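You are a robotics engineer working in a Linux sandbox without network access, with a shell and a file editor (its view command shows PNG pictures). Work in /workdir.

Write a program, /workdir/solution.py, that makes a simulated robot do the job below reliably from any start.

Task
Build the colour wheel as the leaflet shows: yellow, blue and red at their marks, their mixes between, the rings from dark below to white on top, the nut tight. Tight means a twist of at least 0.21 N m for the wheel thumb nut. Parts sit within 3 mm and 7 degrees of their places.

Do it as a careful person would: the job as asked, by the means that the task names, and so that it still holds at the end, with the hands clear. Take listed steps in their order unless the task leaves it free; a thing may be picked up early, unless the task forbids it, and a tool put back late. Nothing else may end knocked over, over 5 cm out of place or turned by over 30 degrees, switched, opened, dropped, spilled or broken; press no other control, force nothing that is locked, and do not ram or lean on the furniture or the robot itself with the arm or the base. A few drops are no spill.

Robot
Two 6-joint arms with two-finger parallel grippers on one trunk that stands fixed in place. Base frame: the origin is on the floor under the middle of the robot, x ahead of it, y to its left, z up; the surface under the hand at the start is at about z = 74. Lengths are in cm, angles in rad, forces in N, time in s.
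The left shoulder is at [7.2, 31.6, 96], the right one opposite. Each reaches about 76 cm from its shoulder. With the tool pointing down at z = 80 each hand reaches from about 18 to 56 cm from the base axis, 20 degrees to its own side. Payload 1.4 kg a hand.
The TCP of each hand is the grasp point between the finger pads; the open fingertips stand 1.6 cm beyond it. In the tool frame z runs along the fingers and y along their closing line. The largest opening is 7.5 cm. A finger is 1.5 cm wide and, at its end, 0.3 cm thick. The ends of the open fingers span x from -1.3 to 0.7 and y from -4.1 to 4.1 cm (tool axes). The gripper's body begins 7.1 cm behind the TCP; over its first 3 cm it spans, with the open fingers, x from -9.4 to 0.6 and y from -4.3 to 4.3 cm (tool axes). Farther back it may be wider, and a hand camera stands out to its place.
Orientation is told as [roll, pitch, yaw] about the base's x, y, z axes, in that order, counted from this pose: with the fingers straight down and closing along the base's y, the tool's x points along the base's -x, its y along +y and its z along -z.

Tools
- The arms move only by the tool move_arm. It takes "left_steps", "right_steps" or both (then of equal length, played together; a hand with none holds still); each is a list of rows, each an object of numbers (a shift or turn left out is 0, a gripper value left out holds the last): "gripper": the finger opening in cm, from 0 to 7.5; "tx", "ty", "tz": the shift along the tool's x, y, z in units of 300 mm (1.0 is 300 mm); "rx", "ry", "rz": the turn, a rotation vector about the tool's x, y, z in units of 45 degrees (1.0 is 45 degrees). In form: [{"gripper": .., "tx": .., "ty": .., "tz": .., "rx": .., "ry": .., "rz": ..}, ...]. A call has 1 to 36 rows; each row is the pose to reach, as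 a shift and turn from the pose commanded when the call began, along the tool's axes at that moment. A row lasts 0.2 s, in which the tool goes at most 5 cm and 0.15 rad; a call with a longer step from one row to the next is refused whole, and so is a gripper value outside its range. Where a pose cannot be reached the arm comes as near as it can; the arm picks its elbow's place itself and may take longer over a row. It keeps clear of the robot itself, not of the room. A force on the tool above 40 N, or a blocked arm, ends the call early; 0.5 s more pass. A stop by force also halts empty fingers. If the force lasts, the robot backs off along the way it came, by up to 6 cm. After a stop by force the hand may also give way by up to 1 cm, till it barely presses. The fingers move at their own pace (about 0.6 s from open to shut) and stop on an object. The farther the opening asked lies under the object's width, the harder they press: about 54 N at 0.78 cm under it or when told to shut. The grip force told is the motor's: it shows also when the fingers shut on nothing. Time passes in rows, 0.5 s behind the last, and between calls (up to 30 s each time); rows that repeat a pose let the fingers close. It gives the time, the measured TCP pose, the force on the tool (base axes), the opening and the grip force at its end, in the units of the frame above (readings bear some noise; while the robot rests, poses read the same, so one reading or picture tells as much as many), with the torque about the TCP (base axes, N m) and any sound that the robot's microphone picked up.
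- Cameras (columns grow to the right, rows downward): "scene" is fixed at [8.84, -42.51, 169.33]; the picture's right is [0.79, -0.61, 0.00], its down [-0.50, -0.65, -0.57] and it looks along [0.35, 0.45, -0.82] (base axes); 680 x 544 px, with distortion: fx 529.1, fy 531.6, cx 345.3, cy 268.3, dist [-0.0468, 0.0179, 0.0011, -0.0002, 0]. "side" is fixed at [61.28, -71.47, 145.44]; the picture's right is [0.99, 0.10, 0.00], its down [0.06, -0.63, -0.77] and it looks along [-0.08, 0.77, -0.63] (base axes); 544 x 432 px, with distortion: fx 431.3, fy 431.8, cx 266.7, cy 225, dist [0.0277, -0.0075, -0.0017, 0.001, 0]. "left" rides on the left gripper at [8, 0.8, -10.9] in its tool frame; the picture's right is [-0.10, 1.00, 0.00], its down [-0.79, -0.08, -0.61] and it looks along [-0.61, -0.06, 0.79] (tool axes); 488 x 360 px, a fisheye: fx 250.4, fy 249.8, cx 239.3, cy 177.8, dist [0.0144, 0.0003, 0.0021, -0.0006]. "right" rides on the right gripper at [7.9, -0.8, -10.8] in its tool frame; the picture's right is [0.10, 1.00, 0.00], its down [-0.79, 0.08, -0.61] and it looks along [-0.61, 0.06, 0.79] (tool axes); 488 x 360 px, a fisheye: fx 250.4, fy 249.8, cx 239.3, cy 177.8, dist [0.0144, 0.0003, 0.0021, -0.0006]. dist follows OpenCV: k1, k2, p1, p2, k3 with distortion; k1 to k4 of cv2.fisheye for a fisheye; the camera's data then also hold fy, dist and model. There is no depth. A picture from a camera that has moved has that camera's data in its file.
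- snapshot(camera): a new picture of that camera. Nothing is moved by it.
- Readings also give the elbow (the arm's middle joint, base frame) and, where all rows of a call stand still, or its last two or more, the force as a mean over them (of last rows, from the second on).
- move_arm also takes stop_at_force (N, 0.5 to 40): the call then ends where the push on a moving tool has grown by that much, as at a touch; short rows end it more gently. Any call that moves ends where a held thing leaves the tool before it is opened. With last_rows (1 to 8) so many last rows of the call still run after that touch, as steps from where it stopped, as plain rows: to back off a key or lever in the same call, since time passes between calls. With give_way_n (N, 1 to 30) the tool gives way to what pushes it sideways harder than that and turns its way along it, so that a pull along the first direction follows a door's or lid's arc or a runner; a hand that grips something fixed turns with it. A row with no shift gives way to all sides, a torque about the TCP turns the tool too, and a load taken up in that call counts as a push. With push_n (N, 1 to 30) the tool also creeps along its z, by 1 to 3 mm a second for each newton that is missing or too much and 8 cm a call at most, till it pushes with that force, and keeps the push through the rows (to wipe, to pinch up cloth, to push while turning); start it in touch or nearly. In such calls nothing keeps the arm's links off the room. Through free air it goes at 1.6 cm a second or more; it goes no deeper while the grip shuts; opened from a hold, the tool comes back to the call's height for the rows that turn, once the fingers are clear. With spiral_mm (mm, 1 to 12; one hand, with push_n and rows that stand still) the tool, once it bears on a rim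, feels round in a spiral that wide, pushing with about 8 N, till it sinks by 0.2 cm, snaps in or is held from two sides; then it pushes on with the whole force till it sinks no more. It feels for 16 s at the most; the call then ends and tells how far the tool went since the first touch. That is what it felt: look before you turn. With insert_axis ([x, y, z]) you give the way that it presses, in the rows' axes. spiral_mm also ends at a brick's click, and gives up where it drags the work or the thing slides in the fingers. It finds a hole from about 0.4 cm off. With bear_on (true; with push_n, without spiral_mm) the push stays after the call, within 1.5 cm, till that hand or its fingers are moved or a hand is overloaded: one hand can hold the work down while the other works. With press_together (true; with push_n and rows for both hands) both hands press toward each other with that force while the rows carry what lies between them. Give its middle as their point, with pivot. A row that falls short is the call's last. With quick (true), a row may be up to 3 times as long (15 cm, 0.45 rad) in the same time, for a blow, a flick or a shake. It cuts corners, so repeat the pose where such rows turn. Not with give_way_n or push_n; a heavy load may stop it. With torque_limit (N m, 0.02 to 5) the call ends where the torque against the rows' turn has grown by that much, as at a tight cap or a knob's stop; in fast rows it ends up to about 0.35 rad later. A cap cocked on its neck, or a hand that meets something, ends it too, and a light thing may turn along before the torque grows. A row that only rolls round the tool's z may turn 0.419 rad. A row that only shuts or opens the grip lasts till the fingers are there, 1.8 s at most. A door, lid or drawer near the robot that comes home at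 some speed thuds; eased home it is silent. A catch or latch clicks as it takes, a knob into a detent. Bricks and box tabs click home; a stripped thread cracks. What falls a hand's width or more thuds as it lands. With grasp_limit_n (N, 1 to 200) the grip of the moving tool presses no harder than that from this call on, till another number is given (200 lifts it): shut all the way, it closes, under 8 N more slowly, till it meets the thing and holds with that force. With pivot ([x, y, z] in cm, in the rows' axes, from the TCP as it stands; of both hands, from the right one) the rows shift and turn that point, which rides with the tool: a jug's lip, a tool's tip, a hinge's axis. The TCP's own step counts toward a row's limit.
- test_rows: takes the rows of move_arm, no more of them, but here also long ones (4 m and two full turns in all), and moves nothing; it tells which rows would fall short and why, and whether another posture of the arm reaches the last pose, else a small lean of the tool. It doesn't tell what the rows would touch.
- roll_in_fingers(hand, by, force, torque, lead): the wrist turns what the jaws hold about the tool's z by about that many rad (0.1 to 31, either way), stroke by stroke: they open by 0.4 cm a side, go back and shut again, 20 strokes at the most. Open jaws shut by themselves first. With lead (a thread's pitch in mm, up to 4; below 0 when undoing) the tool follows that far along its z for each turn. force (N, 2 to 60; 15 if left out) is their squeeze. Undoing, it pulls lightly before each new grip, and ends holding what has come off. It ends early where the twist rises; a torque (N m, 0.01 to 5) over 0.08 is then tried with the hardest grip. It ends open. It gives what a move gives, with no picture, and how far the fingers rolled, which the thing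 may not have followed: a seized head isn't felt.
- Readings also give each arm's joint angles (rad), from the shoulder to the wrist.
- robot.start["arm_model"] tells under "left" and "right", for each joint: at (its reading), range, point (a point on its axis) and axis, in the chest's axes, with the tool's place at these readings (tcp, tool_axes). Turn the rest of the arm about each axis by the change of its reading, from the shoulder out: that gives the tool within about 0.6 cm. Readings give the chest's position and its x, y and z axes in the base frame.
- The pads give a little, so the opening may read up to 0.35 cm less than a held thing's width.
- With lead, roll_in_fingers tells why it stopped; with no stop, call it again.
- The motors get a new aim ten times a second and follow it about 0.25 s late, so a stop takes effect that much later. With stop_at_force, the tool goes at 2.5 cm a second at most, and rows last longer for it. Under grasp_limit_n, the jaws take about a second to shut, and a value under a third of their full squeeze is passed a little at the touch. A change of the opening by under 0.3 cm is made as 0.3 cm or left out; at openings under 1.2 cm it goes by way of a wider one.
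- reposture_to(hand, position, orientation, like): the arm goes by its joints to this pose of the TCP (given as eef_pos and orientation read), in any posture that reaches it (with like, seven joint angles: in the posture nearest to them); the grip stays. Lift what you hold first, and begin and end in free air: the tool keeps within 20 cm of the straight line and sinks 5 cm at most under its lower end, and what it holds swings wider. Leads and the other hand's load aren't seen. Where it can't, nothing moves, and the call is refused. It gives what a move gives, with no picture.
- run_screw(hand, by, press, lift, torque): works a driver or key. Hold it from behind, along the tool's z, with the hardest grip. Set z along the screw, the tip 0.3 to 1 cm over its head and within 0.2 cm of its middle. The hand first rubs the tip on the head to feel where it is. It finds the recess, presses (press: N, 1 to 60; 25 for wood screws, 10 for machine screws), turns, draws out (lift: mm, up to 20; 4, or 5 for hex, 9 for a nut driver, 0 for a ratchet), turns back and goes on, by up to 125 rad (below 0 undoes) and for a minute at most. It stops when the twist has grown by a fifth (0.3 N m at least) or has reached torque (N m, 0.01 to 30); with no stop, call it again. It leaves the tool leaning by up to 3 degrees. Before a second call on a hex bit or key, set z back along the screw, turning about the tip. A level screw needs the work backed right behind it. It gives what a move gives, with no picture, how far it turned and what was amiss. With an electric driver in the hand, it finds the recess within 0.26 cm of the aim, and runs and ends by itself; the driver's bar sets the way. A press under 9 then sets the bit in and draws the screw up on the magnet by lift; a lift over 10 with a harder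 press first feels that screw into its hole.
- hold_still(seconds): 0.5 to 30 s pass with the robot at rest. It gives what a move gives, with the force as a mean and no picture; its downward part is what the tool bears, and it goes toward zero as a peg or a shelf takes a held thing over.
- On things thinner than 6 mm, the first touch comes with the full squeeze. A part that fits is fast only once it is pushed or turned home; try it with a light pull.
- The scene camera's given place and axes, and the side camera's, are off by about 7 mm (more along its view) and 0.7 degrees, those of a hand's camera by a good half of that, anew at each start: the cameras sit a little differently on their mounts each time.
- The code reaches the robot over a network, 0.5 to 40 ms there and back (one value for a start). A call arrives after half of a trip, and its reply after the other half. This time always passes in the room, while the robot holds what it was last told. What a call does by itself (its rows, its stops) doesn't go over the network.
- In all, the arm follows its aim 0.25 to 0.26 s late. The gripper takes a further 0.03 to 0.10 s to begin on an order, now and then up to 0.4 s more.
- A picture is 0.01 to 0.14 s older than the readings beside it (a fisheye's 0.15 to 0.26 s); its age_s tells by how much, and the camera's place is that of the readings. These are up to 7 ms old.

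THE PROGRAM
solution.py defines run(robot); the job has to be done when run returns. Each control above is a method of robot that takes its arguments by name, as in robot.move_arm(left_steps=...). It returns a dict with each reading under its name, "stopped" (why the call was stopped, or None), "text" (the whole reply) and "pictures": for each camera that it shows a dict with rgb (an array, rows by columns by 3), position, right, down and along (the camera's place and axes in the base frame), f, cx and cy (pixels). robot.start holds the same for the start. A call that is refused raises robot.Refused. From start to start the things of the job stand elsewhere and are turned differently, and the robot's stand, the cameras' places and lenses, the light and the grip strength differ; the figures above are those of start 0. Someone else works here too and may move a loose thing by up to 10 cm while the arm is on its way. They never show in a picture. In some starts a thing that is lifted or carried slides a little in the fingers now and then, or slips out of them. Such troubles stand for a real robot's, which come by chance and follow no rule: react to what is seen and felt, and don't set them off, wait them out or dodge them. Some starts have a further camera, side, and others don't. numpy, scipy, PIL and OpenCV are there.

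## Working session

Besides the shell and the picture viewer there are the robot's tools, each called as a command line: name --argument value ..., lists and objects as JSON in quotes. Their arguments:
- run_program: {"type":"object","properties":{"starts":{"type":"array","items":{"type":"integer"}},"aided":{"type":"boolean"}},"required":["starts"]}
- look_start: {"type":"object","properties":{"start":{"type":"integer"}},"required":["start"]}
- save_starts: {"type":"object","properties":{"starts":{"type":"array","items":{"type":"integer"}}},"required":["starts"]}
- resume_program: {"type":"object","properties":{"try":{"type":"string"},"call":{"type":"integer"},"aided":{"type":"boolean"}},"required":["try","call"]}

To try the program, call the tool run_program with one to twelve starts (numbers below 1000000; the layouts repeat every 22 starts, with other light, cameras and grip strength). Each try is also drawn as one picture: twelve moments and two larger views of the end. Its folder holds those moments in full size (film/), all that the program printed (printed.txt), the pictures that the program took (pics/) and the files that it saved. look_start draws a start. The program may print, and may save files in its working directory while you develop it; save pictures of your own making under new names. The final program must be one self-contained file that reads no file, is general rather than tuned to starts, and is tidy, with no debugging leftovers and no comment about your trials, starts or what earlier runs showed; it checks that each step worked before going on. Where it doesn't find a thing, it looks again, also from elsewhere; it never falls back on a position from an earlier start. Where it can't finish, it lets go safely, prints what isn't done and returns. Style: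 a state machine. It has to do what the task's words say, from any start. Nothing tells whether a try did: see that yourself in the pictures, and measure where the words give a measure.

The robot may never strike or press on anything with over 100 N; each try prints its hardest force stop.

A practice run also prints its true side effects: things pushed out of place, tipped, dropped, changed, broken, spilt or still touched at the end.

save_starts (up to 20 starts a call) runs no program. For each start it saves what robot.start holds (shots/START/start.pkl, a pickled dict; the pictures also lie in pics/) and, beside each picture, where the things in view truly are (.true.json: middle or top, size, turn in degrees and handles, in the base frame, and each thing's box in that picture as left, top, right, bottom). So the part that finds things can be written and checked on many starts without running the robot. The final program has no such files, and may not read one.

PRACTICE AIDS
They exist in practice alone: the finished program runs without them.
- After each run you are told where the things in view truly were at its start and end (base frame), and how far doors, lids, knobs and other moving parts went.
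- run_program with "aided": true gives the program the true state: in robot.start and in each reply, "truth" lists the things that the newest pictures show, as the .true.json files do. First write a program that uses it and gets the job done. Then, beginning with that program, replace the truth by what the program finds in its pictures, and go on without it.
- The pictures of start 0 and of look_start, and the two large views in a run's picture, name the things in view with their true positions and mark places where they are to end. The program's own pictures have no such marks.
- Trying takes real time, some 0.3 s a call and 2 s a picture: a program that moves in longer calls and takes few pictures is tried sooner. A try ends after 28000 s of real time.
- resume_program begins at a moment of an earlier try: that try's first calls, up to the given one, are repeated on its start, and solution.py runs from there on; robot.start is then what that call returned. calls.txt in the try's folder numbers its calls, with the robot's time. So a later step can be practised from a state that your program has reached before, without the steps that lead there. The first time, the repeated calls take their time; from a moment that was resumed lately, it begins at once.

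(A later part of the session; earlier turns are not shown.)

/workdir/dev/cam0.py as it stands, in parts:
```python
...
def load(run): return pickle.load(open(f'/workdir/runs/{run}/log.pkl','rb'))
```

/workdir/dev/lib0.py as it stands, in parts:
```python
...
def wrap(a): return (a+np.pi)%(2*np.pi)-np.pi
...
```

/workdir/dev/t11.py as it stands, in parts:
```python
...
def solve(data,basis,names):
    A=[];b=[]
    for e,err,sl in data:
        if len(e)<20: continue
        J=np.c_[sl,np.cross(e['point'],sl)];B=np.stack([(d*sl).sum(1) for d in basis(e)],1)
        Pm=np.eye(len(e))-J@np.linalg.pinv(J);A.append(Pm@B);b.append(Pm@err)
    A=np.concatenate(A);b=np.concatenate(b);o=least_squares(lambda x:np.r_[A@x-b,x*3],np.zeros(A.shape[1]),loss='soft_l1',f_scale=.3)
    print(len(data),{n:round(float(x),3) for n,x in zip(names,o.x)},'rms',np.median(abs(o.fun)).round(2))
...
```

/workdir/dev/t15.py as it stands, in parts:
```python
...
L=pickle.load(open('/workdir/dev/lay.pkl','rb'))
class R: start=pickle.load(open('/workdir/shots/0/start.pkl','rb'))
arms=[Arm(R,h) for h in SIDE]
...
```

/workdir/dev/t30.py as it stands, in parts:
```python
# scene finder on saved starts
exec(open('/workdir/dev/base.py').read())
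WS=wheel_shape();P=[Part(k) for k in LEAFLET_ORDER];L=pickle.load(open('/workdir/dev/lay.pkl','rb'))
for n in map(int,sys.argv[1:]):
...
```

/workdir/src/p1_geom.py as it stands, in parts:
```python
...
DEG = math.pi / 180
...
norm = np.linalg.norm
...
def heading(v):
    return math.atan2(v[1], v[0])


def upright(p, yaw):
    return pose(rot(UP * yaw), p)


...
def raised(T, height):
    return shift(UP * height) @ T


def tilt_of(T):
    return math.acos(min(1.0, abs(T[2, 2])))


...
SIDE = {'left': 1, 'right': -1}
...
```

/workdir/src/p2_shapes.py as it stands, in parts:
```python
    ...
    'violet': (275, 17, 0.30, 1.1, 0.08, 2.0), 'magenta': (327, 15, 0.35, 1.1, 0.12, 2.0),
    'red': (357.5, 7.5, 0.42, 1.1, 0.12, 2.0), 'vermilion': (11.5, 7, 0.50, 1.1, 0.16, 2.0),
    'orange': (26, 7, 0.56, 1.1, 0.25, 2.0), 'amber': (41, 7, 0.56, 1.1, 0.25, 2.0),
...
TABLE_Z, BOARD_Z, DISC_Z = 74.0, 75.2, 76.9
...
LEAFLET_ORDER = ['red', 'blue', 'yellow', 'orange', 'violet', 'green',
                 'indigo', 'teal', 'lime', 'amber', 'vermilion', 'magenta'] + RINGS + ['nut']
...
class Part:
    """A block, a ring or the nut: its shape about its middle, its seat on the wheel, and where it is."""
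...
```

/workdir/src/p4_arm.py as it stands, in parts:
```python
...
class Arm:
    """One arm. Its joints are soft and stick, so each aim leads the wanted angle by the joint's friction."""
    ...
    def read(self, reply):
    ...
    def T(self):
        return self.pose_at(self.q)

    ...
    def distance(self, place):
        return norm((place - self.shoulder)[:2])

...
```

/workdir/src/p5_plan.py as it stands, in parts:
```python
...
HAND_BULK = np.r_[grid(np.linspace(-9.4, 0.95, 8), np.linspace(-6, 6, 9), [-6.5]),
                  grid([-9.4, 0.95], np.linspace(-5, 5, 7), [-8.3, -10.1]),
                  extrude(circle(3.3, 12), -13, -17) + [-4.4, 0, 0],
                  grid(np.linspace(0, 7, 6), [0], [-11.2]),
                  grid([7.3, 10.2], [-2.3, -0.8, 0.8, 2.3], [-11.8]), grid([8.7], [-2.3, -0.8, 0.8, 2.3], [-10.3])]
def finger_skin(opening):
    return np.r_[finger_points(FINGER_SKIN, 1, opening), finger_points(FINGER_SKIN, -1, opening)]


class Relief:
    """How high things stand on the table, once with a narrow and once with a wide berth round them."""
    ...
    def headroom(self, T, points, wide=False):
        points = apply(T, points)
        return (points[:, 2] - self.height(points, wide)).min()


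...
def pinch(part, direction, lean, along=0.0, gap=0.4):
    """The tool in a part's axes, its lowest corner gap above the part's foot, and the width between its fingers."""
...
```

```bash
cd /workdir; cat > dev/t32.py <<'E'
exec(open('/workdir/dev/base.py').read())
L=pickle.load(open('/workdir/dev/lay.pkl','rb'))
class R: start=pickle.load(open('/workdir/shots/0/start.pkl','rb'))
arms=[Arm(R,h) for h in SIDE]
for n,name in ((3,'violet'),(3,'vermilion'),(6,'orange'),(14,'orange')):
    W,B,D=L[n];B=upright([W[0,3]+1.5,W[1,3],BOARD_Z],0);P=[Part(k) for k in LEAFLET_ORDER];W=W.copy();W[0,3]=45
    for p in P: p.T=D[p.name];p.fitted=LEAFLET_ORDER.index(p.name)<LEAFLET_ORDER.index(name)
    p=P[LEAFLET_ORDER.index(name)];rel=Relief(B,W,[o for o in P if o is not p]);arm=min(arms,key=lambda a:a.distance(p.T[:3,3]))
    az=heading(p.T[:3,3]-arm.shoulder)
    print(n,name,p.T[:3,3],'z axis',p.T[:3,2],'az',az/DEG,'x rel az',wrap(heading(p.T[:3,0])-az)/DEG,'d',arm.distance(p.T[:3,3]),[(o.name,(o.T-p.T)[:2,3]) for o in P if not o.fitted and 0<norm((o.T-p.T)[:2,3])<14],'board',B[:2,3])
    res=[]
    for deg in range(20,90,5):
        for d in range(0,360,10):
            for along in (0,-.5,-1,-1.5):
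              for gap in (.4,.8,1.1):
                G,w=pinch(p,d*DEG,deg*DEG,along,gap);T=p.T@G;room=min(arm.solve(T)[1],arm.solve(raised(T,3.5))[1])
                if room>-.5: res.append((room,deg,d,along,gap,w,tilt_of(T)/DEG,rel.headroom(T,HAND_BULK,True),rel.headroom(T,finger_skin(min(7.5,w+1.3)))))
    res=np.array(res);print(len(res))
    ok=res[(res[:,7]>.2)&(res[:,8]>0.05)];print('room lean dir along gap w worldlean bulk finger');print(ok[np.argsort(-ok[:,0])[:5]])
    ok=res[(res[:,0]>0)];print(ok[np.argsort(-np.minimum(ok[:,7],ok[:,8]))[:4]])
E
python dev/t32.py
```

```text
3 violet [72.9 39.  75.7] z axis [0.31 0.   0.95] az 7.590422786471445 x rel az 121.99150561727474 d 68.13499970311594 [('white', array([-10.82,   5.24]))] board [55.5  6. ]
400
room lean dir along gap w worldlean bulk finger
[[  4.59  75.   240.    -1.5    1.1    5.47  57.37   0.23   1.17]
 [  4.45  75.   230.    -1.5    1.1    5.74  57.     0.45   1.3 ]
 [  3.94  75.   230.    -1.     1.1    6.34  57.     0.3    1.52]
 [  3.36  75.   220.    -1.5    1.1    5.95  57.25   0.26   1.12]
 [  3.19  70.   240.    -1.5    0.4    5.47  52.39   1.02   0.54]]
[[  0.02  65.   230.    -0.5    1.1    6.34  47.     3.05   1.91]
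 [  0.48  65.   230.    -1.     1.1    6.34  47.     3.2    1.76]
 [  2.28  70.   230.    -1.     1.1    6.34  52.     1.75   1.65]
 [  0.14  65.   230.    -0.5    0.8    6.34  47.     2.76   1.62]]
3 vermilion [72.5 21.9 75.8] z axis [0.31 0.   0.95] az -6.879318635296271 x rel az -31.511650012935046 d 67.62483126668813 [] board [55.5  6. ]
438
room lean dir along gap w worldlean bulk finger
[[ 4.77 75.   40.   -1.5   0.8   5.72 57.03  0.23  0.84]
 [ 4.66 75.   40.   -1.5   1.1   5.72 57.03  0.51  1.13]
 [ 4.21 75.   40.   -1.    1.1   5.72 57.03  0.36  1.31]
 [ 3.75 75.   40.   -0.5   1.1   5.72 57.03  0.2   1.54]
 [ 3.51 75.   50.   -1.5   1.1   5.69 57.52  0.25  1.29]]
[[ 0.26 65.   30.    0.    1.1   5.59 47.16  2.9   1.72]
 [ 0.31 65.   40.   -0.5   1.1   5.72 47.03  3.11  1.66]
 [ 2.11 70.   40.   -0.5   1.1   5.72 52.03  1.66  1.55]
 [ 1.65 70.   40.    0.    1.1   5.72 52.03  1.5   1.78]]
6 orange [ 72.6 -15.5  75.8] z axis [0.36 0.   0.93] az 12.169578471502364 x rel az 146.5313572425805 d 68.78368555858236 [('black', array([-10.6,   1.5]))] board [55.5  6. ]
304
room lean dir along gap w worldlean bulk finger
[[  2.8   75.   210.    -1.     0.4    5.99  54.37   0.44   0.55]
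 [  2.64  75.   210.    -1.     0.8    5.99  54.37   0.81   0.93]
 [  2.6   75.   220.    -1.     0.8    6.32  55.47   0.44   1.18]
 [  2.52  75.   210.    -1.     1.1    5.99  54.37   1.09   1.21]
 [  2.48  75.   220.    -1.     1.1    6.32  55.47   0.72   1.46]]
[[  0.29  70.   230.    -1.5    1.1    5.74  52.34   1.71   1.66]
 [  0.73  70.   220.    -1.     1.1    6.32  50.52   2.16   1.49]
 [  0.32  70.   210.    -0.5    1.1    6.1   49.39   2.36   1.47]
 [  1.21  70.   210.    -1.5    1.1    5.76  49.39   1.38   1.42]]
14 orange [ 69.9 -22.8  76.1] z axis [0. 0. 1.] az 6.365722033477012 x rel az -15.365722033477008 d 64.9383579198524 [('black', array([-7.9,  0.7])), ('nut', array([-8.9, -6.3]))] board [55.5 -4. ]
1233
room lean dir along gap w worldlean bulk finger
[[ 7.55 55.   10.   -1.5   0.4   4.58 55.    0.45  0.4 ]
 [ 7.53 55.   20.   -1.5   0.4   4.95 55.    0.45  0.4 ]
 [ 7.53 55.   10.   -1.5   0.8   4.58 55.    0.85  0.8 ]
 [ 7.51 55.   20.   -1.5   0.8   4.95 55.    0.85  0.8 ]
 [ 7.51 55.   10.   -1.5   1.1   4.58 55.    1.15  1.1 ]]
[[ 2.32 45.   30.   -0.5   1.1   6.1  45.    3.99  1.1 ]
 [ 2.79 45.   30.   -1.    1.1   6.1  45.    3.99  1.1 ]
 [ 3.36 45.   30.   -1.5   1.1   5.49 45.    3.99  1.1 ]
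 [ 0.91 45.   40.    0.    1.1   6.32 45.    3.99  1.1 ]]
```

```bash
cd /workdir; ls; wc -l src/*; cat mk.sh; cat src/p1_geom.py src/p2_shapes.py
```

```text
dev
mk.sh
pics
runs
shots
solution.py
src
src_old1
start0
v
  216 src/p1_geom.py
  306 src/p2_shapes.py
  168 src/p3_find.py
  208 src/p4_arm.py
  271 src/p5_plan.py
  564 src/p6_job.py
 1733 total
#!/bin/bash
# mk.sh [config file]: builds solution.py with the dev shim
cd /workdir; python - "$@" <<'P'
import sys,glob
s=''.join(open(f).read() for f in sorted(glob.glob('src/p[0-9]*.py')))
if sys.argv[1:]!=['final']: s+=open('dev/shim.py').read().replace('#CONFIG#',open(sys.argv[1]).read() if sys.argv[1:] else '')
compile(s,'s','exec');open('solution.py','w').write(s)
P
"""Builds the colour wheel: twelve blocks on their pegs, five rings on the post, the nut tight.

Lengths are in cm and angles in rad. Poses are 4 x 4 matrices in the robot's base frame.
"""
import math
from collections import namedtuple

import cv2
import numpy as np
from scipy.optimize import least_squares, linear_sum_assignment
from scipy.spatial import ConvexHull
from scipy.spatial.transform import Rotation

cv2.setNumThreads(1)

# ---------------------------------------------------------------------------- geometry

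DEG = math.pi / 180
EX, EY, UP = np.eye(3)
inv = np.linalg.inv
norm = np.linalg.norm


def unit(v):
    return np.asarray(v, float) / (norm(v, axis=-1, keepdims=True) + 1e-12)


def wrap(angle):
    return (angle + math.pi) % (2 * math.pi) - math.pi


def rot(vector):
    return cv2.Rodrigues(np.asarray(vector, float))[0]


def rotvec(R):
    return Rotation.from_matrix(R).as_rotvec()


def pose(R=None, p=(0, 0, 0)):
    T = np.eye(4)
    if R is not None:
        T[:3, :3] = R
    T[:3, 3] = p
    return T


def turn(vector):
    return pose(rot(vector))


def shift(vector):
    return pose(p=vector)


def apply(T, points):
    return np.asarray(points, float) @ T[:3, :3].T + T[:3, 3]


def nudge(T, step):
    """T shifted by step[:3] and turned about its own origin by step[3:], in base axes."""
    return pose(rot(step[3:]) @ T[:3, :3], T[:3, 3] + step[:3])


def offset(T, origin):
    """The step that nudges origin to T."""
    return np.r_[T[:3, 3] - origin[:3, 3], rotvec(T[:3, :3] @ origin[:3, :3].T)]


def heading(v):
    return math.atan2(v[1], v[0])


def upright(p, yaw):
    return pose(rot(UP * yaw), p)


def level(T, z):
    """T set upright at a height."""
    return upright([T[0, 3], T[1, 3], z], heading(T[:3, 0]))


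def raised(T, height):
    return shift(UP * height) @ T


def tilt_of(T):
    return math.acos(min(1.0, abs(T[2, 2])))


# ---------------------------------------------------------------------------- arm kinematics
# Joints: azimuth, shoulder, elbow, wrist pitch, wrist swing, roll.

SHOULDER = {'left': np.array([6.0, 30.0, 96.0]), 'right': np.array([6.0, -30.0, 96.0])}
SIDE = {'left': 1, 'right': -1}
Q_MIN = np.array([-2.583, -1.536, 0.035, -1.536, 0.035, -2.059])
Q_MAX = np.array([2.583, 2.059, 3.054, 1.536, 3.107, 2.059])
UPPER_ARM, FOREARM, FOREARM_BEND = 26.4, math.hypot(24.5, 6), math.atan2(6, 24.5)
TOOL_DOWN = np.diag([-1.0, 1.0, -1.0])


def chain(hand, q):
    """The tool's pose, and a point and the direction of each joint's axis."""
    base = rot(UP * q[0])
    fore = base @ rot(EY * (q[1] + q[2] - math.pi / 2))
    wrist = base @ rot(EY * (q[1] + q[2] + q[3] - math.pi))
    swung = wrist @ rot(EX * (math.pi / 2 - q[4]))
    palm = swung @ rot(UP * -q[5])
    p1 = SHOULDER[hand] + 2 * base[:, 0]
    p2 = p1 + base @ [UPPER_ARM * math.sin(q[1]), 0, UPPER_ARM * math.cos(q[1])]
    p3 = p2 + fore @ [24.5, 0, 6]
    p4 = p3 - 7.4 * wrist[:, 2]
    points = np.array([SHOULDER[hand], p1, p2, p3, p4, p4])
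    axes = np.array([UP, base[:, 1], base[:, 1], base[:, 1], -wrist[:, 0], -swung[:, 2]])
    return pose(palm @ TOOL_DOWN, p4 + palm @ [-4.4, 0, -16.63]), points, axes


def forward(hand, q):
    return chain(hand, q)[0]


def jacobian(hand, q):
    T, points, axes = chain(hand, q)
    return np.c_[np.cross(axes, T[:3, 3] - points), axes].T


def inverse(hand, T):
    """Joint angles for a pose, and by how much the arm could still stretch."""
    wrist = apply(T, [-4.4, 0, -16.63]) - SHOULDER[hand]
    azimuth = heading(wrist)
    palm = rot(UP * -azimuth) @ T[:3, :3] @ TOOL_DOWN
    pitch, swing = math.atan2(palm[0, 2], palm[2, 2]), math.asin(max(-1.0, min(1.0, palm[1, 2])))
    roll = -heading(rot(EX * swing) @ rot(EY * -pitch) @ palm[:, 0])
    x = math.hypot(wrist[0], wrist[1]) + 7.4 * math.sin(pitch) - 2
    z = wrist[2] + 7.4 * math.cos(pitch)
    span = math.hypot(x, z)
    cosine = (span ** 2 - UPPER_ARM ** 2 - FOREARM ** 2) / (2 * UPPER_ARM * FOREARM)
    bend = math.acos(max(-1.0, min(1.0, cosine)))
    shoulder = math.atan2(x, z) - math.atan2(FOREARM * math.sin(bend), UPPER_ARM + FOREARM * math.cos(bend))
    elbow = bend + FOREARM_BEND
    q = np.array([azimuth, shoulder, elbow, pitch + math.pi - shoulder - elbow, swing + math.pi / 2, roll])
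    return q, UPPER_ARM + FOREARM - span


def tool_axes(azimuth, lean, roll=0.0):
    """Fingers down, leaning outward along the azimuth, then rolled."""
    return rot(UP * azimuth) @ rot(EY * -lean) @ rot(UP * roll) @ TOOL_DOWN


# ---------------------------------------------------------------------------- pictures

GAMMA = 2.2


def sample(image, uv):
    """Bilinear lookup of an array of pixel positions."""
    flat = uv.reshape(-1, 2).astype(np.float32)
    grid = np.r_[flat, np.zeros((-len(flat) % 512, 2), np.float32)].reshape(-1, 512, 2)
    values = cv2.remap(image, grid, None, cv2.INTER_LINEAR, borderMode=cv2.BORDER_REPLICATE)
    return values.reshape((-1,) + image.shape[2:])[:len(flat)].reshape(uv.shape[:-1] + image.shape[2:])


class View:
    """A picture with its lens, its camera's pose and a mask of what shows nothing of the scene."""

    def __init__(self, picture):
        self.rgb = np.asarray(picture['rgb'])
        u, _, vt = np.linalg.svd(np.array([picture['right'], picture['down'], picture['along']], float).T)
        self.T = pose(u @ vt, picture['position'])
        self.focal = np.array([picture['f'], picture.get('fy', picture['f'])])
        self.centre = np.array([picture['cx'], picture['cy']])
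        self.dist = np.r_[picture.get('dist', []), np.zeros(5)]
        self.fisheye = picture.get('model') == 'fisheye'
        self.blind = np.ones(self.rgb.shape[:2], np.float32)
        self.blind[3:-3, 3:-3] = 0
        if self.fisheye:
            y, x = np.indices(self.blind.shape)
            self.blind[np.hypot(x - self.centre[0], y - self.centre[1]) > 1.03 * self.focal[0]] = 1
        self.balance(np.array([205.0, 197.0, 180.0]))

    def balance(self, white):
        """Scales the colours so that the wheel's white face reads (1, 1, 1)."""
        image = (self.rgb / white).astype(np.float32)
        self.light = cv2.GaussianBlur(image ** GAMMA, (0, 0), 0.6)
        self.hsv = cv2.cvtColor(cv2.GaussianBlur(image, (0, 0), 0.85), cv2.COLOR_RGB2HSV)

    @property
    def eye(self):
        return self.T[:3, 3]

    def lens(self, X):
        """Pixels of points given in the camera's axes."""
        k = self.dist
        if self.fisheye:
            radius = np.hypot(X[..., 0], X[..., 1]) + 1e-9
            angle = np.arctan2(radius, X[..., 2])
            a2 = np.minimum(angle ** 2, 2.0)
            gain = angle * (1 + a2 * (k[0] + a2 * (k[1] + a2 * (k[2] + a2 * k[3])))) / radius
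            return X[..., :2] * gain[..., None] * self.focal + self.centre
        depth = np.maximum(X[..., 2], 1.0)
        x, y = X[..., 0] / depth, X[..., 1] / depth
        r2 = np.minimum(x * x + y * y, 1.5)
        gain = 1 + r2 * (k[0] + r2 * (k[1] + r2 * k[4]))
        return np.stack([x * gain + 2 * k[2] * x * y + k[3] * (r2 + 2 * x * x),
                         y * gain + k[2] * (r2 + 2 * y * y) + 2 * k[3] * x * y], -1) * self.focal + self.centre

    def project(self, points):
        return self.lens((np.asarray(points, float) - self.eye) @ self.T[:3, :3])

    def cover(self, points, grow):
        """Marks the convex outline of these points as blind."""
        mask = np.zeros(self.blind.shape, np.uint8)
        outline = cv2.convexHull(self.project(points).round().astype(np.int32))
        cv2.fillConvexPoly(mask, outline, 1)
        cv2.polylines(mask, [outline], True, 1, 2 * grow + 1)
        self.blind[mask > 0] = 1


# ---------------------------------------------------------------------------- shapes

# Colours against the wheel's white: hue and its tolerance (degrees), ranges of saturation and of value.
COLOURS = {
    'yellow': (53, 7, 0.50, 1.1, 0.2, 2.0), 'lime': (74, 12, 0.40, 1.1, 0.14, 2.0),
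    'green': (133, 25, 0.33, 1.1, 0.08, 2.0), 'teal': (184, 18, 0.30, 1.1, 0.10, 2.0),
    'blue': (221, 10, 0.35, 1.1, 0.10, 2.0), 'indigo': (242, 11, 0.25, 1.1, 0.08, 2.0),
    'violet': (275, 17, 0.30, 1.1, 0.08, 2.0), 'magenta': (327, 15, 0.35, 1.1, 0.12, 2.0),
    'red': (357.5, 7.5, 0.42, 1.1, 0.12, 2.0), 'vermilion': (11.5, 7, 0.50, 1.1, 0.16, 2.0),
    'orange': (26, 7, 0.56, 1.1, 0.25, 2.0), 'amber': (41, 7, 0.56, 1.1, 0.25, 2.0),
    'black': (0, 999, -0.2, 0.36, 0.01, 0.45), 'umber': (23, 10, 0.24, 0.72, 0.08, 0.70),
    'ochre': (36, 8, 0.47, 0.95, 0.22, 2.0), 'sand': (39, 10, 0.20, 0.60, 0.25, 2.0),
    'white': (0, 999, -0.2, 0.25, 0.30, 2.0), 'nut': (46, 16, 0.16, 1.1, 0.12, 2.0),
    'peg': (30, 20, 0.22, 1.1, 0.15, 2.0), 'board': (0, 999, -0.2, 0.17, 0.30, 2.0),
}


def likeness(hsv, colour):
    """How well pixels match a colour, from 0 to 1."""
    hue, tolerance, pale, strong, dark, bright = colour
    off = ((hsv[..., 0] - hue + 180) % 360 - 180) / tolerance
    saturation = np.minimum(hsv[..., 1] - pale, strong - hsv[..., 1]) / 0.12
    value = np.minimum(hsv[..., 2] / dark - 1, 1 - hsv[..., 2] / bright) / 0.25
    return np.clip(saturation + 0.5, 0, 1) * np.clip(value + 0.5, 0, 1) / (1 + off ** 4)


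# What an edge looks like: the border of a colour, the same but also a fold within it,
# darker on its left, lighter on its left, a thin printed line.
BORDER, FOLD, DARK, LIGHT, LINE = range(5)
EDGE = np.dtype([('point', float, 3), ('along', float, 3), ('left', float, 3), ('right', float, 3),
                 ('kind', int), ('colour', float, 6)])


def edge(a, b, count, kind, left=UP, right=-UP, colour='white'):
    """Samples along an edge, with the normals of the faces to its left and right."""
    a, b = np.asarray(a, float), np.asarray(b, float)
    samples = np.zeros(count, EDGE)
    share = (np.arange(count) + 1) / (count + 1) if count > 1 else np.array([0.3])
    samples['point'], samples['along'] = a + share[:, None] * (b - a), unit(b - a)
    samples['left'], samples['right'], samples['kind'], samples['colour'] = left, right, kind, COLOURS[colour]
    return samples


def loop(corners, z, spacing, kind, up=1, colour='white'):
    """Samples round an outline drawn anticlockwise on a face that looks up or down."""
    corners = np.c_[corners, np.full(len(corners), z)][::up]
    return np.concatenate([edge(a, b, max(1, round(norm(b - a) / spacing)), kind, UP * up, -UP * up, colour)
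                           for a, b in zip(corners, np.roll(corners, -1, 0))])


def circle(radius, count):
    angles = np.arange(count) * 2 * math.pi / count
    return np.c_[np.cos(angles), np.sin(angles)] * radius * (1 + (math.pi / count) ** 2 / 2.4)


def oblong(x, half_x, half_y):
    return np.array([[x - half_x, -half_y], [x + half_x, -half_y], [x + half_x, half_y], [x - half_x, half_y]])


def extrude(outline, low, high):
    return np.array([[x, y, z] for z in (low, high) for x, y in outline])


def planes(points):
    equations = ConvexHull(points).equations
    return equations[np.unique(equations.round(4), axis=0, return_index=True)[1]]


class Shape:
    """Edge samples, and the convex solids that can hide them."""

    def __init__(self, edges, solids=()):
        self.edges, self.solids = np.concatenate(edges), list(solids)

    def moved(self, T):
        edges = self.edges.copy()
        edges['point'] = apply(T, edges['point'])
        for field in ('along', 'left', 'right'):
            edges[field] = edges[field] @ T[:3, :3].T
        return Shape([edges], [solid @ inv(T) for solid in self.solids])

    def __add__(self, other):
        return Shape([self.edges, other.edges], self.solids + other.solids)

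    def hidden(self, eye):
        rays, hidden = self.edges['point'] - eye, np.zeros(len(self.edges), bool)
        for solid in self.solids:
            rate = rays @ solid[:, :3].T + 1e-9
            crossing = -(solid[:, :3] @ eye + solid[:, 3] + 0.02) / rate
            hidden |= np.where(rate < 0, crossing, 0).max(1) < np.where(rate > 0, crossing, 1).min(1).clip(None, 1)
        return hidden

    def seen(self, eye):
        """The samples in sight, each running with the face that shows on its left."""
        edges = self.edges[~self.hidden(eye)]
        sight = unit(eye - edges['point'])
        left, right = (sight * edges['left']).sum(1), (sight * edges['right']).sum(1)
        folded = (left > 0) & (right > 0)
        edges['along'][left <= 0] *= -1
        edges['kind'][(edges['kind'] == FOLD) & ~folded] = BORDER
        flat = (edges['left'] * edges['right']).sum(1) < -0.99
        return edges[np.where(flat, left > 0.1, np.where(folded, (edges['kind'] == FOLD) &
                                                         (np.minimum(left, right) > 0.12), (left > 0) | (right > 0)))]


def prism(outline, low, high, spacing, colour, kind=FOLD, top=True):
    edges, corners = [], np.c_[outline, np.zeros(len(outline))]
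    normals = unit(np.cross(np.roll(corners, -1, 0) - corners, UP))
    for i, (a, b) in enumerate(zip(corners, np.roll(corners, -1, 0))):
        count = max(1, round(norm(b - a) / spacing))
        if top:
            edges.append(edge(a + UP * high, b + UP * high, count, kind, UP, normals[i], colour))
        edges.append(edge(b + UP * low, a + UP * low, count, kind, -UP, normals[i], colour))
        edges.append(edge(a + UP * low, a + UP * high, max(2, round((high - low) / spacing)),
                          kind if len(outline) == 4 else BORDER, normals[i - 1], normals[i], colour))
    return Shape(edges, [planes(extrude(outline, low, high))])


TABLE_Z, BOARD_Z, DISC_Z = 74.0, 75.2, 76.9
BOARD_HALF = np.array([16.0, 43.2])
DISC_RADIUS, INNER_RADIUS, PEG_RADIUS, PEG_HEIGHT, POST_HEIGHT = 13.0, 6.23, 8.25, 1.35, 9.5
HUES = ['yellow', 'lime', 'green', 'teal', 'blue', 'indigo',
        'violet', 'magenta', 'red', 'vermilion', 'orange', 'amber']
RINGS = ['black', 'umber', 'ochre', 'sand', 'white']
LEAFLET_ORDER = ['red', 'blue', 'yellow', 'orange', 'violet', 'green',
                 'indigo', 'teal', 'lime', 'amber', 'vermilion', 'magenta'] + RINGS + ['nut']
WEDGE = math.tan(15 * DEG)


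class Part:
    """A block, a ring or the nut: its shape about its middle, its seat on the wheel, and where it is."""

    def __init__(self, name):
        self.name, self.colour, self.round = name, COLOURS[name], name not in HUES
        if self.round:
            self.width, self.height = (3.16, 1.4) if name == 'nut' else (4.4, 1.6)
            outline, hole = circle(self.width / 2, 24), circle(0.45 if name == 'nut' else 0.55, 12)
            self.seat = shift(UP * (1.6 * (RINGS + ['nut']).index(name) + self.height / 2))
        else:
            index = HUES.index(name)
            self.width, self.height = (5.3, 3.9, 4.6, 3.9)[index % 4], 1.8
            half, inner = self.width / 2, INNER_RADIUS * WEDGE - 0.092
            outer = inner + self.width * WEDGE
            outline = np.array([[-half, -inner], [half, -outer], [half, outer], [-half, inner]])
            hole = oblong(2.0 - half, 0.86, 0.46)
            self.seat = turn(UP * -30 * DEG * index) @ shift([INNER_RADIUS + half, 0, 0.9])
        top = self.height / 2
        self.corners = extrude(outline, -top, top)
        self.body = prism(outline, -top + 0.3 * (name == 'nut'), top, 0.5, name)    # the nut stands on a collar
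        self.shape = self.body + Shape([loop(hole, top, 0.3, DARK), loop(hole, -top, 0.3, DARK, -1)])
        self.T = None
        self.fitted = False


def wheel_shape():
    """The bare base about the middle of its face, the yellow mark along x."""
    post = planes(extrude(circle(0.45, 8), 0, POST_HEIGHT))
    shape = Shape([loop(circle(DISC_RADIUS, 120), 0, 1, LIGHT)], [post])
    for index, name in enumerate(HUES):
        near, far = INNER_RADIUS, INNER_RADIUS + Part(name).width
        edges = [edge([near, -near * WEDGE, 0], [near, near * WEDGE, 0], 5, LINE),
                 edge([far, -far * WEDGE, 0], [far, far * WEDGE, 0], 9, LINE),
                 edge([near, near * WEDGE, 0], [near + 3.9, (near + 3.9) * WEDGE, 0], 5, LINE)]
        if index % 4 == 0:
            edges.append(loop([[11.7, -1.8], [12.7, -1.55], [12.7, 1.55], [11.7, 1.8]], 0, 0.5, BORDER, colour=name))
        peg = prism(oblong(PEG_RADIUS, 0.8, 0.4), 0, 1.2, 0.5, 'peg', BORDER, top=False)
        shape += (Shape(edges) + peg).moved(turn(UP * -30 * DEG * index))
    return shape


# One finger in tool axes, y counted outward from the pad: its outline as the hand camera sees it, and its bulk.
FINGER = np.array([[-3.98, 0.11, -2.55], [-0.42, 0, 1.62], [0.87, 0.07, 1.62], [0.86, 0.66, -1.47], [0.9, 2.09, -5.03]])
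FINGER_TIP = np.array([[0.87, 0, 1.62], [0.87, 0.15, 1.62], [-0.42, 0, 1.62], [-0.42, 0.15, 1.62],
                       [0.86, 0.66, -1.5], [0.86, 0, -1.5], [-3.1, 0.1, -1.5], [-3.1, 0.66, -1.5]])
FINGER_ROOT = np.r_[FINGER_TIP[4:], [[0.9, 2.2, -5], [0.9, 2.6, -7], [0.9, 0.2, -7], [-7, 0.2, -5.8], [-7, 2.6, -7]]]
PALM = np.array([[x, y, z] for x, z in ((0.95, -6.2), (0.95, -10), (-3, -13)) for y in np.linspace(-6, 6, 7)])
MOUNT_AXES = np.array([[-0.0975, -0.787, -0.6095], [0.9952, -0.077, -0.0597], [0, -0.6122, 0.7907]])


def finger_points(points, side, opening):
    return (points + [0, opening / 2, 0]) * [1, side, 1]


def finger_shape(opening):
    edges = []
    for side in (1, -1):
        corners = finger_points(FINGER, side, opening)
        for i, count in enumerate((10, 2, 6, 10)):
            a, b = corners[i:i + 2][::-side]
            edges.append(edge(a, b, count, DARK, EX, -EX))
    return Shape(edges)


def nominal_mount(hand):
    side = SIDE[hand]
    u, _, vt = np.linalg.svd(np.diag([1, side, 1]) @ MOUNT_AXES @ np.diag([side, 1, 1]))
    return pose(u @ vt, [8.02, 0.785 * side, -10.95])


# ---------------------------------------------------------------------------- fitting shapes to pictures

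Fit = namedtuple('Fit', 'T support count')
RANDOM = np.random.default_rng(0)


def outward(view, T, edges):
    """Pixels of edge samples, and the directions to their right."""
    points = apply(T, edges['point'])
    uv = view.project(points)
    along = unit(view.project(points + 0.02 * edges['along'] @ T[:3, :3].T) - uv)
    return uv, along[:, ::-1] * [-1, 1]


def find_edges(view, T, edges, reach):
    """For each sample the best matching edge within reach pixels: its place, normal and weight."""
    uv, normal = outward(view, T, edges)
    steps = np.arange(-math.ceil(reach) - 3, math.ceil(reach) + 3.1, 0.5)
    line = uv[:, None] + steps[:, None] * normal[:, None]
    aside = normal[:, None, ::-1] * [-1, 1]
    light = (sample(view.light, line - aside) + sample(view.light, line) + sample(view.light, line + aside)) / 3
    rgb = light ** (1 / GAMMA)
    like = likeness(cv2.cvtColor(rgb, cv2.COLOR_RGB2HSV), edges['colour'].T[..., None])
    grey, blind = rgb.mean(2), sample(view.blind, line) > 0

    def at(profile, k):
        return profile[:, 6 + k:len(steps) - 6 + k]

    brightness = at(grey, -2) + at(grey, 2) + 0.1
    change = at(rgb, -2) - at(rgb, 2)
    contrast = norm(at(light, -2) - at(light, 2), axis=2)
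    ridge = 3 * (np.minimum(at(grey, -5), at(grey, 5)) / 2 + (at(grey, -5) + at(grey, 5)) / 4 - at(grey, 0))
    plain = np.ptp(at(rgb, 0), axis=2) < 0.35 * at(rgb, 0).max(2)
    gate = np.choose(edges['kind'][:, None], [
        at(like, -4) * (1 - 0.6 * at(like, 4)), at(like, -4) * at(like, 4),
        change.sum(2) < 0, at(rgb, -2).min(2) > at(rgb, 2).min(2), plain])
    strength = np.where(edges['kind'][:, None] == LINE, ridge, contrast)
    peak = np.zeros(strength.shape, bool)
    peak[:, 1:-1] = (strength[:, 1:-1] >= strength[:, 2:]) & (strength[:, 1:-1] > strength[:, :-2])
    relative = np.where(edges['kind'][:, None] == LINE, ridge, norm(change, axis=2)) / brightness
    quality = np.clip(relative - 0.04, 0, 0.3) * gate * (peak & ~at(blind, -3) & ~at(blind, 3))
    rows = np.arange(len(edges))
    best = (quality * np.exp(-(at(steps[None], 0) / reach) ** 2)).argmax(1).clip(1, strength.shape[1] - 2)
    before, top, after = (strength[rows, best + k] for k in (-1, 0, 1))
    fine = np.clip((before - after) / (2 * (before - 2 * top + after) - 1e-9), -0.5, 0.5)
    distance = steps[6 + best] + fine / 2
    in_sight = ~blind[:, len(steps) // 2]
    return uv + normal * distance[:, None], normal, np.clip(quality[rows, best] / 0.1, 0, 1) * in_sight, in_sight


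def refine(view, shape, T, spread, prior=None, reaches=(4, 3, 2, 2)):
    """The pose near T that puts the shape's edges on the picture's, weighed against a prior pose."""
    prior = T if prior is None else prior
    stiffness = 1 / np.square(spread)
    for reach in reaches:
        edges = shape.seen(apply(inv(T), view.eye))
        if len(edges) < 4:
            return Fit(T, 0.0, 0)
        target, normal, weight, in_sight = find_edges(view, T, edges, reach)
        for _ in range(3):
            points = apply(T, edges['point'])
            uv = view.project(points)
            error = ((target - uv) * normal).sum(1)
            slope = np.stack([((view.project(points + 0.01 * e) - uv) * normal).sum(1) for e in np.eye(3)], 1) / 0.01
            J = np.c_[slope, np.cross(points - T[:3, 3], slope)]
            w = weight / (1 + (error / (0.35 * reach)) ** 2) ** 2
            T = nudge(T, np.linalg.solve(J.T @ (J * w[:, None]) + np.diag(stiffness),
                                         J.T @ (w * error) - stiffness * offset(T, prior)))
    agreed = weight / (1 + error ** 4)
    counted = in_sight & ((edges['kind'] != FOLD) | (agreed > 0.5))
    return Fit(T, agreed[counted].sum() / max(counted.sum(), 8), int((agreed > 0.3).sum()))


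def search(view, shape, field, T, spread, polarity, pivot=None, blur=(0.5, 0.4, 0.3, 0.2), tries=200):
    """Random search about T for a pose whose edges follow a field; polarity tells by kind which side is high."""
    edges = shape.edges[np.isin(shape.edges['kind'], list(polarity)) & ~shape.hidden(apply(inv(T), view.eye))
                        if len(shape.solids) > 1 else np.isin(shape.edges['kind'], list(polarity))]
    edges = edges[::1 + len(edges) // 160]
    pivot = T[:3, 3] if pivot is None else pivot
    sense = np.array([polarity[kind] for kind in edges['kind']])
    flat = (edges['left'] * edges['right']).sum(1) < -0.99
    layers = np.dstack([field, view.blind]).astype(np.float32)
    pixels_per_cm = view.focal[0] / norm(T[:3, 3] - view.eye)
    mean, covariance = np.zeros(6), np.diag(np.square(spread))
    for index, width in enumerate(blur):
        steps = RANDOM.multivariate_normal(mean, covariance, tries * (3 if index == 0 else 1), method='cholesky')
        steps[0] = mean
        turns = Rotation.from_rotvec(steps[:, 3:]).as_matrix()
        axes = view.T[:3, :3].T @ turns @ T[:3, :3]
        origins = (pivot + turns @ (T[:3, 3] - pivot) + steps[:, :3] - view.eye) @ view.T[:3, :3]
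        points, along, left, right = (edges[name] @ axes.transpose(0, 2, 1)
                                      for name in ('point', 'along', 'left', 'right'))
        points = points + origins[:, None]
        facing = ((points * left).sum(2) < 0) * 1.0 - ((points * right).sum(2) < 0) * ~flat
        uv = view.lens(points)
        normal = unit(view.lens(points + 0.02 * along) - uv)[..., ::-1] * [-1, 1]
        normal *= facing[..., None] * max(1.0, width * pixels_per_cm)
        inside, outside = sample(layers, uv - normal), sample(layers, uv + normal)
        clear = np.clip(1 - 2 * (inside[..., 1] + outside[..., 1]), 0, 1)
        value = np.clip((inside[..., 0] - outside[..., 0]) * sense, -1, 1) * clear + 0.3 * (1 - clear) * abs(facing)
        score = value.sum(1) / (abs(facing).sum(1) + 1) - 0.01 * np.square(steps / spread).sum(1)
        elite = steps[np.argsort(-score)[:max(14, tries // 16)]]
        mean, covariance = elite[:7].mean(0), 1.3 * np.cov(elite.T) + np.diag(np.square(spread)) / 200
    R = rot(elite[0, 3:])
    return pose(R @ T[:3, :3], pivot + R @ (T[:3, 3] - pivot) + elite[0, :3]), score.max()
```

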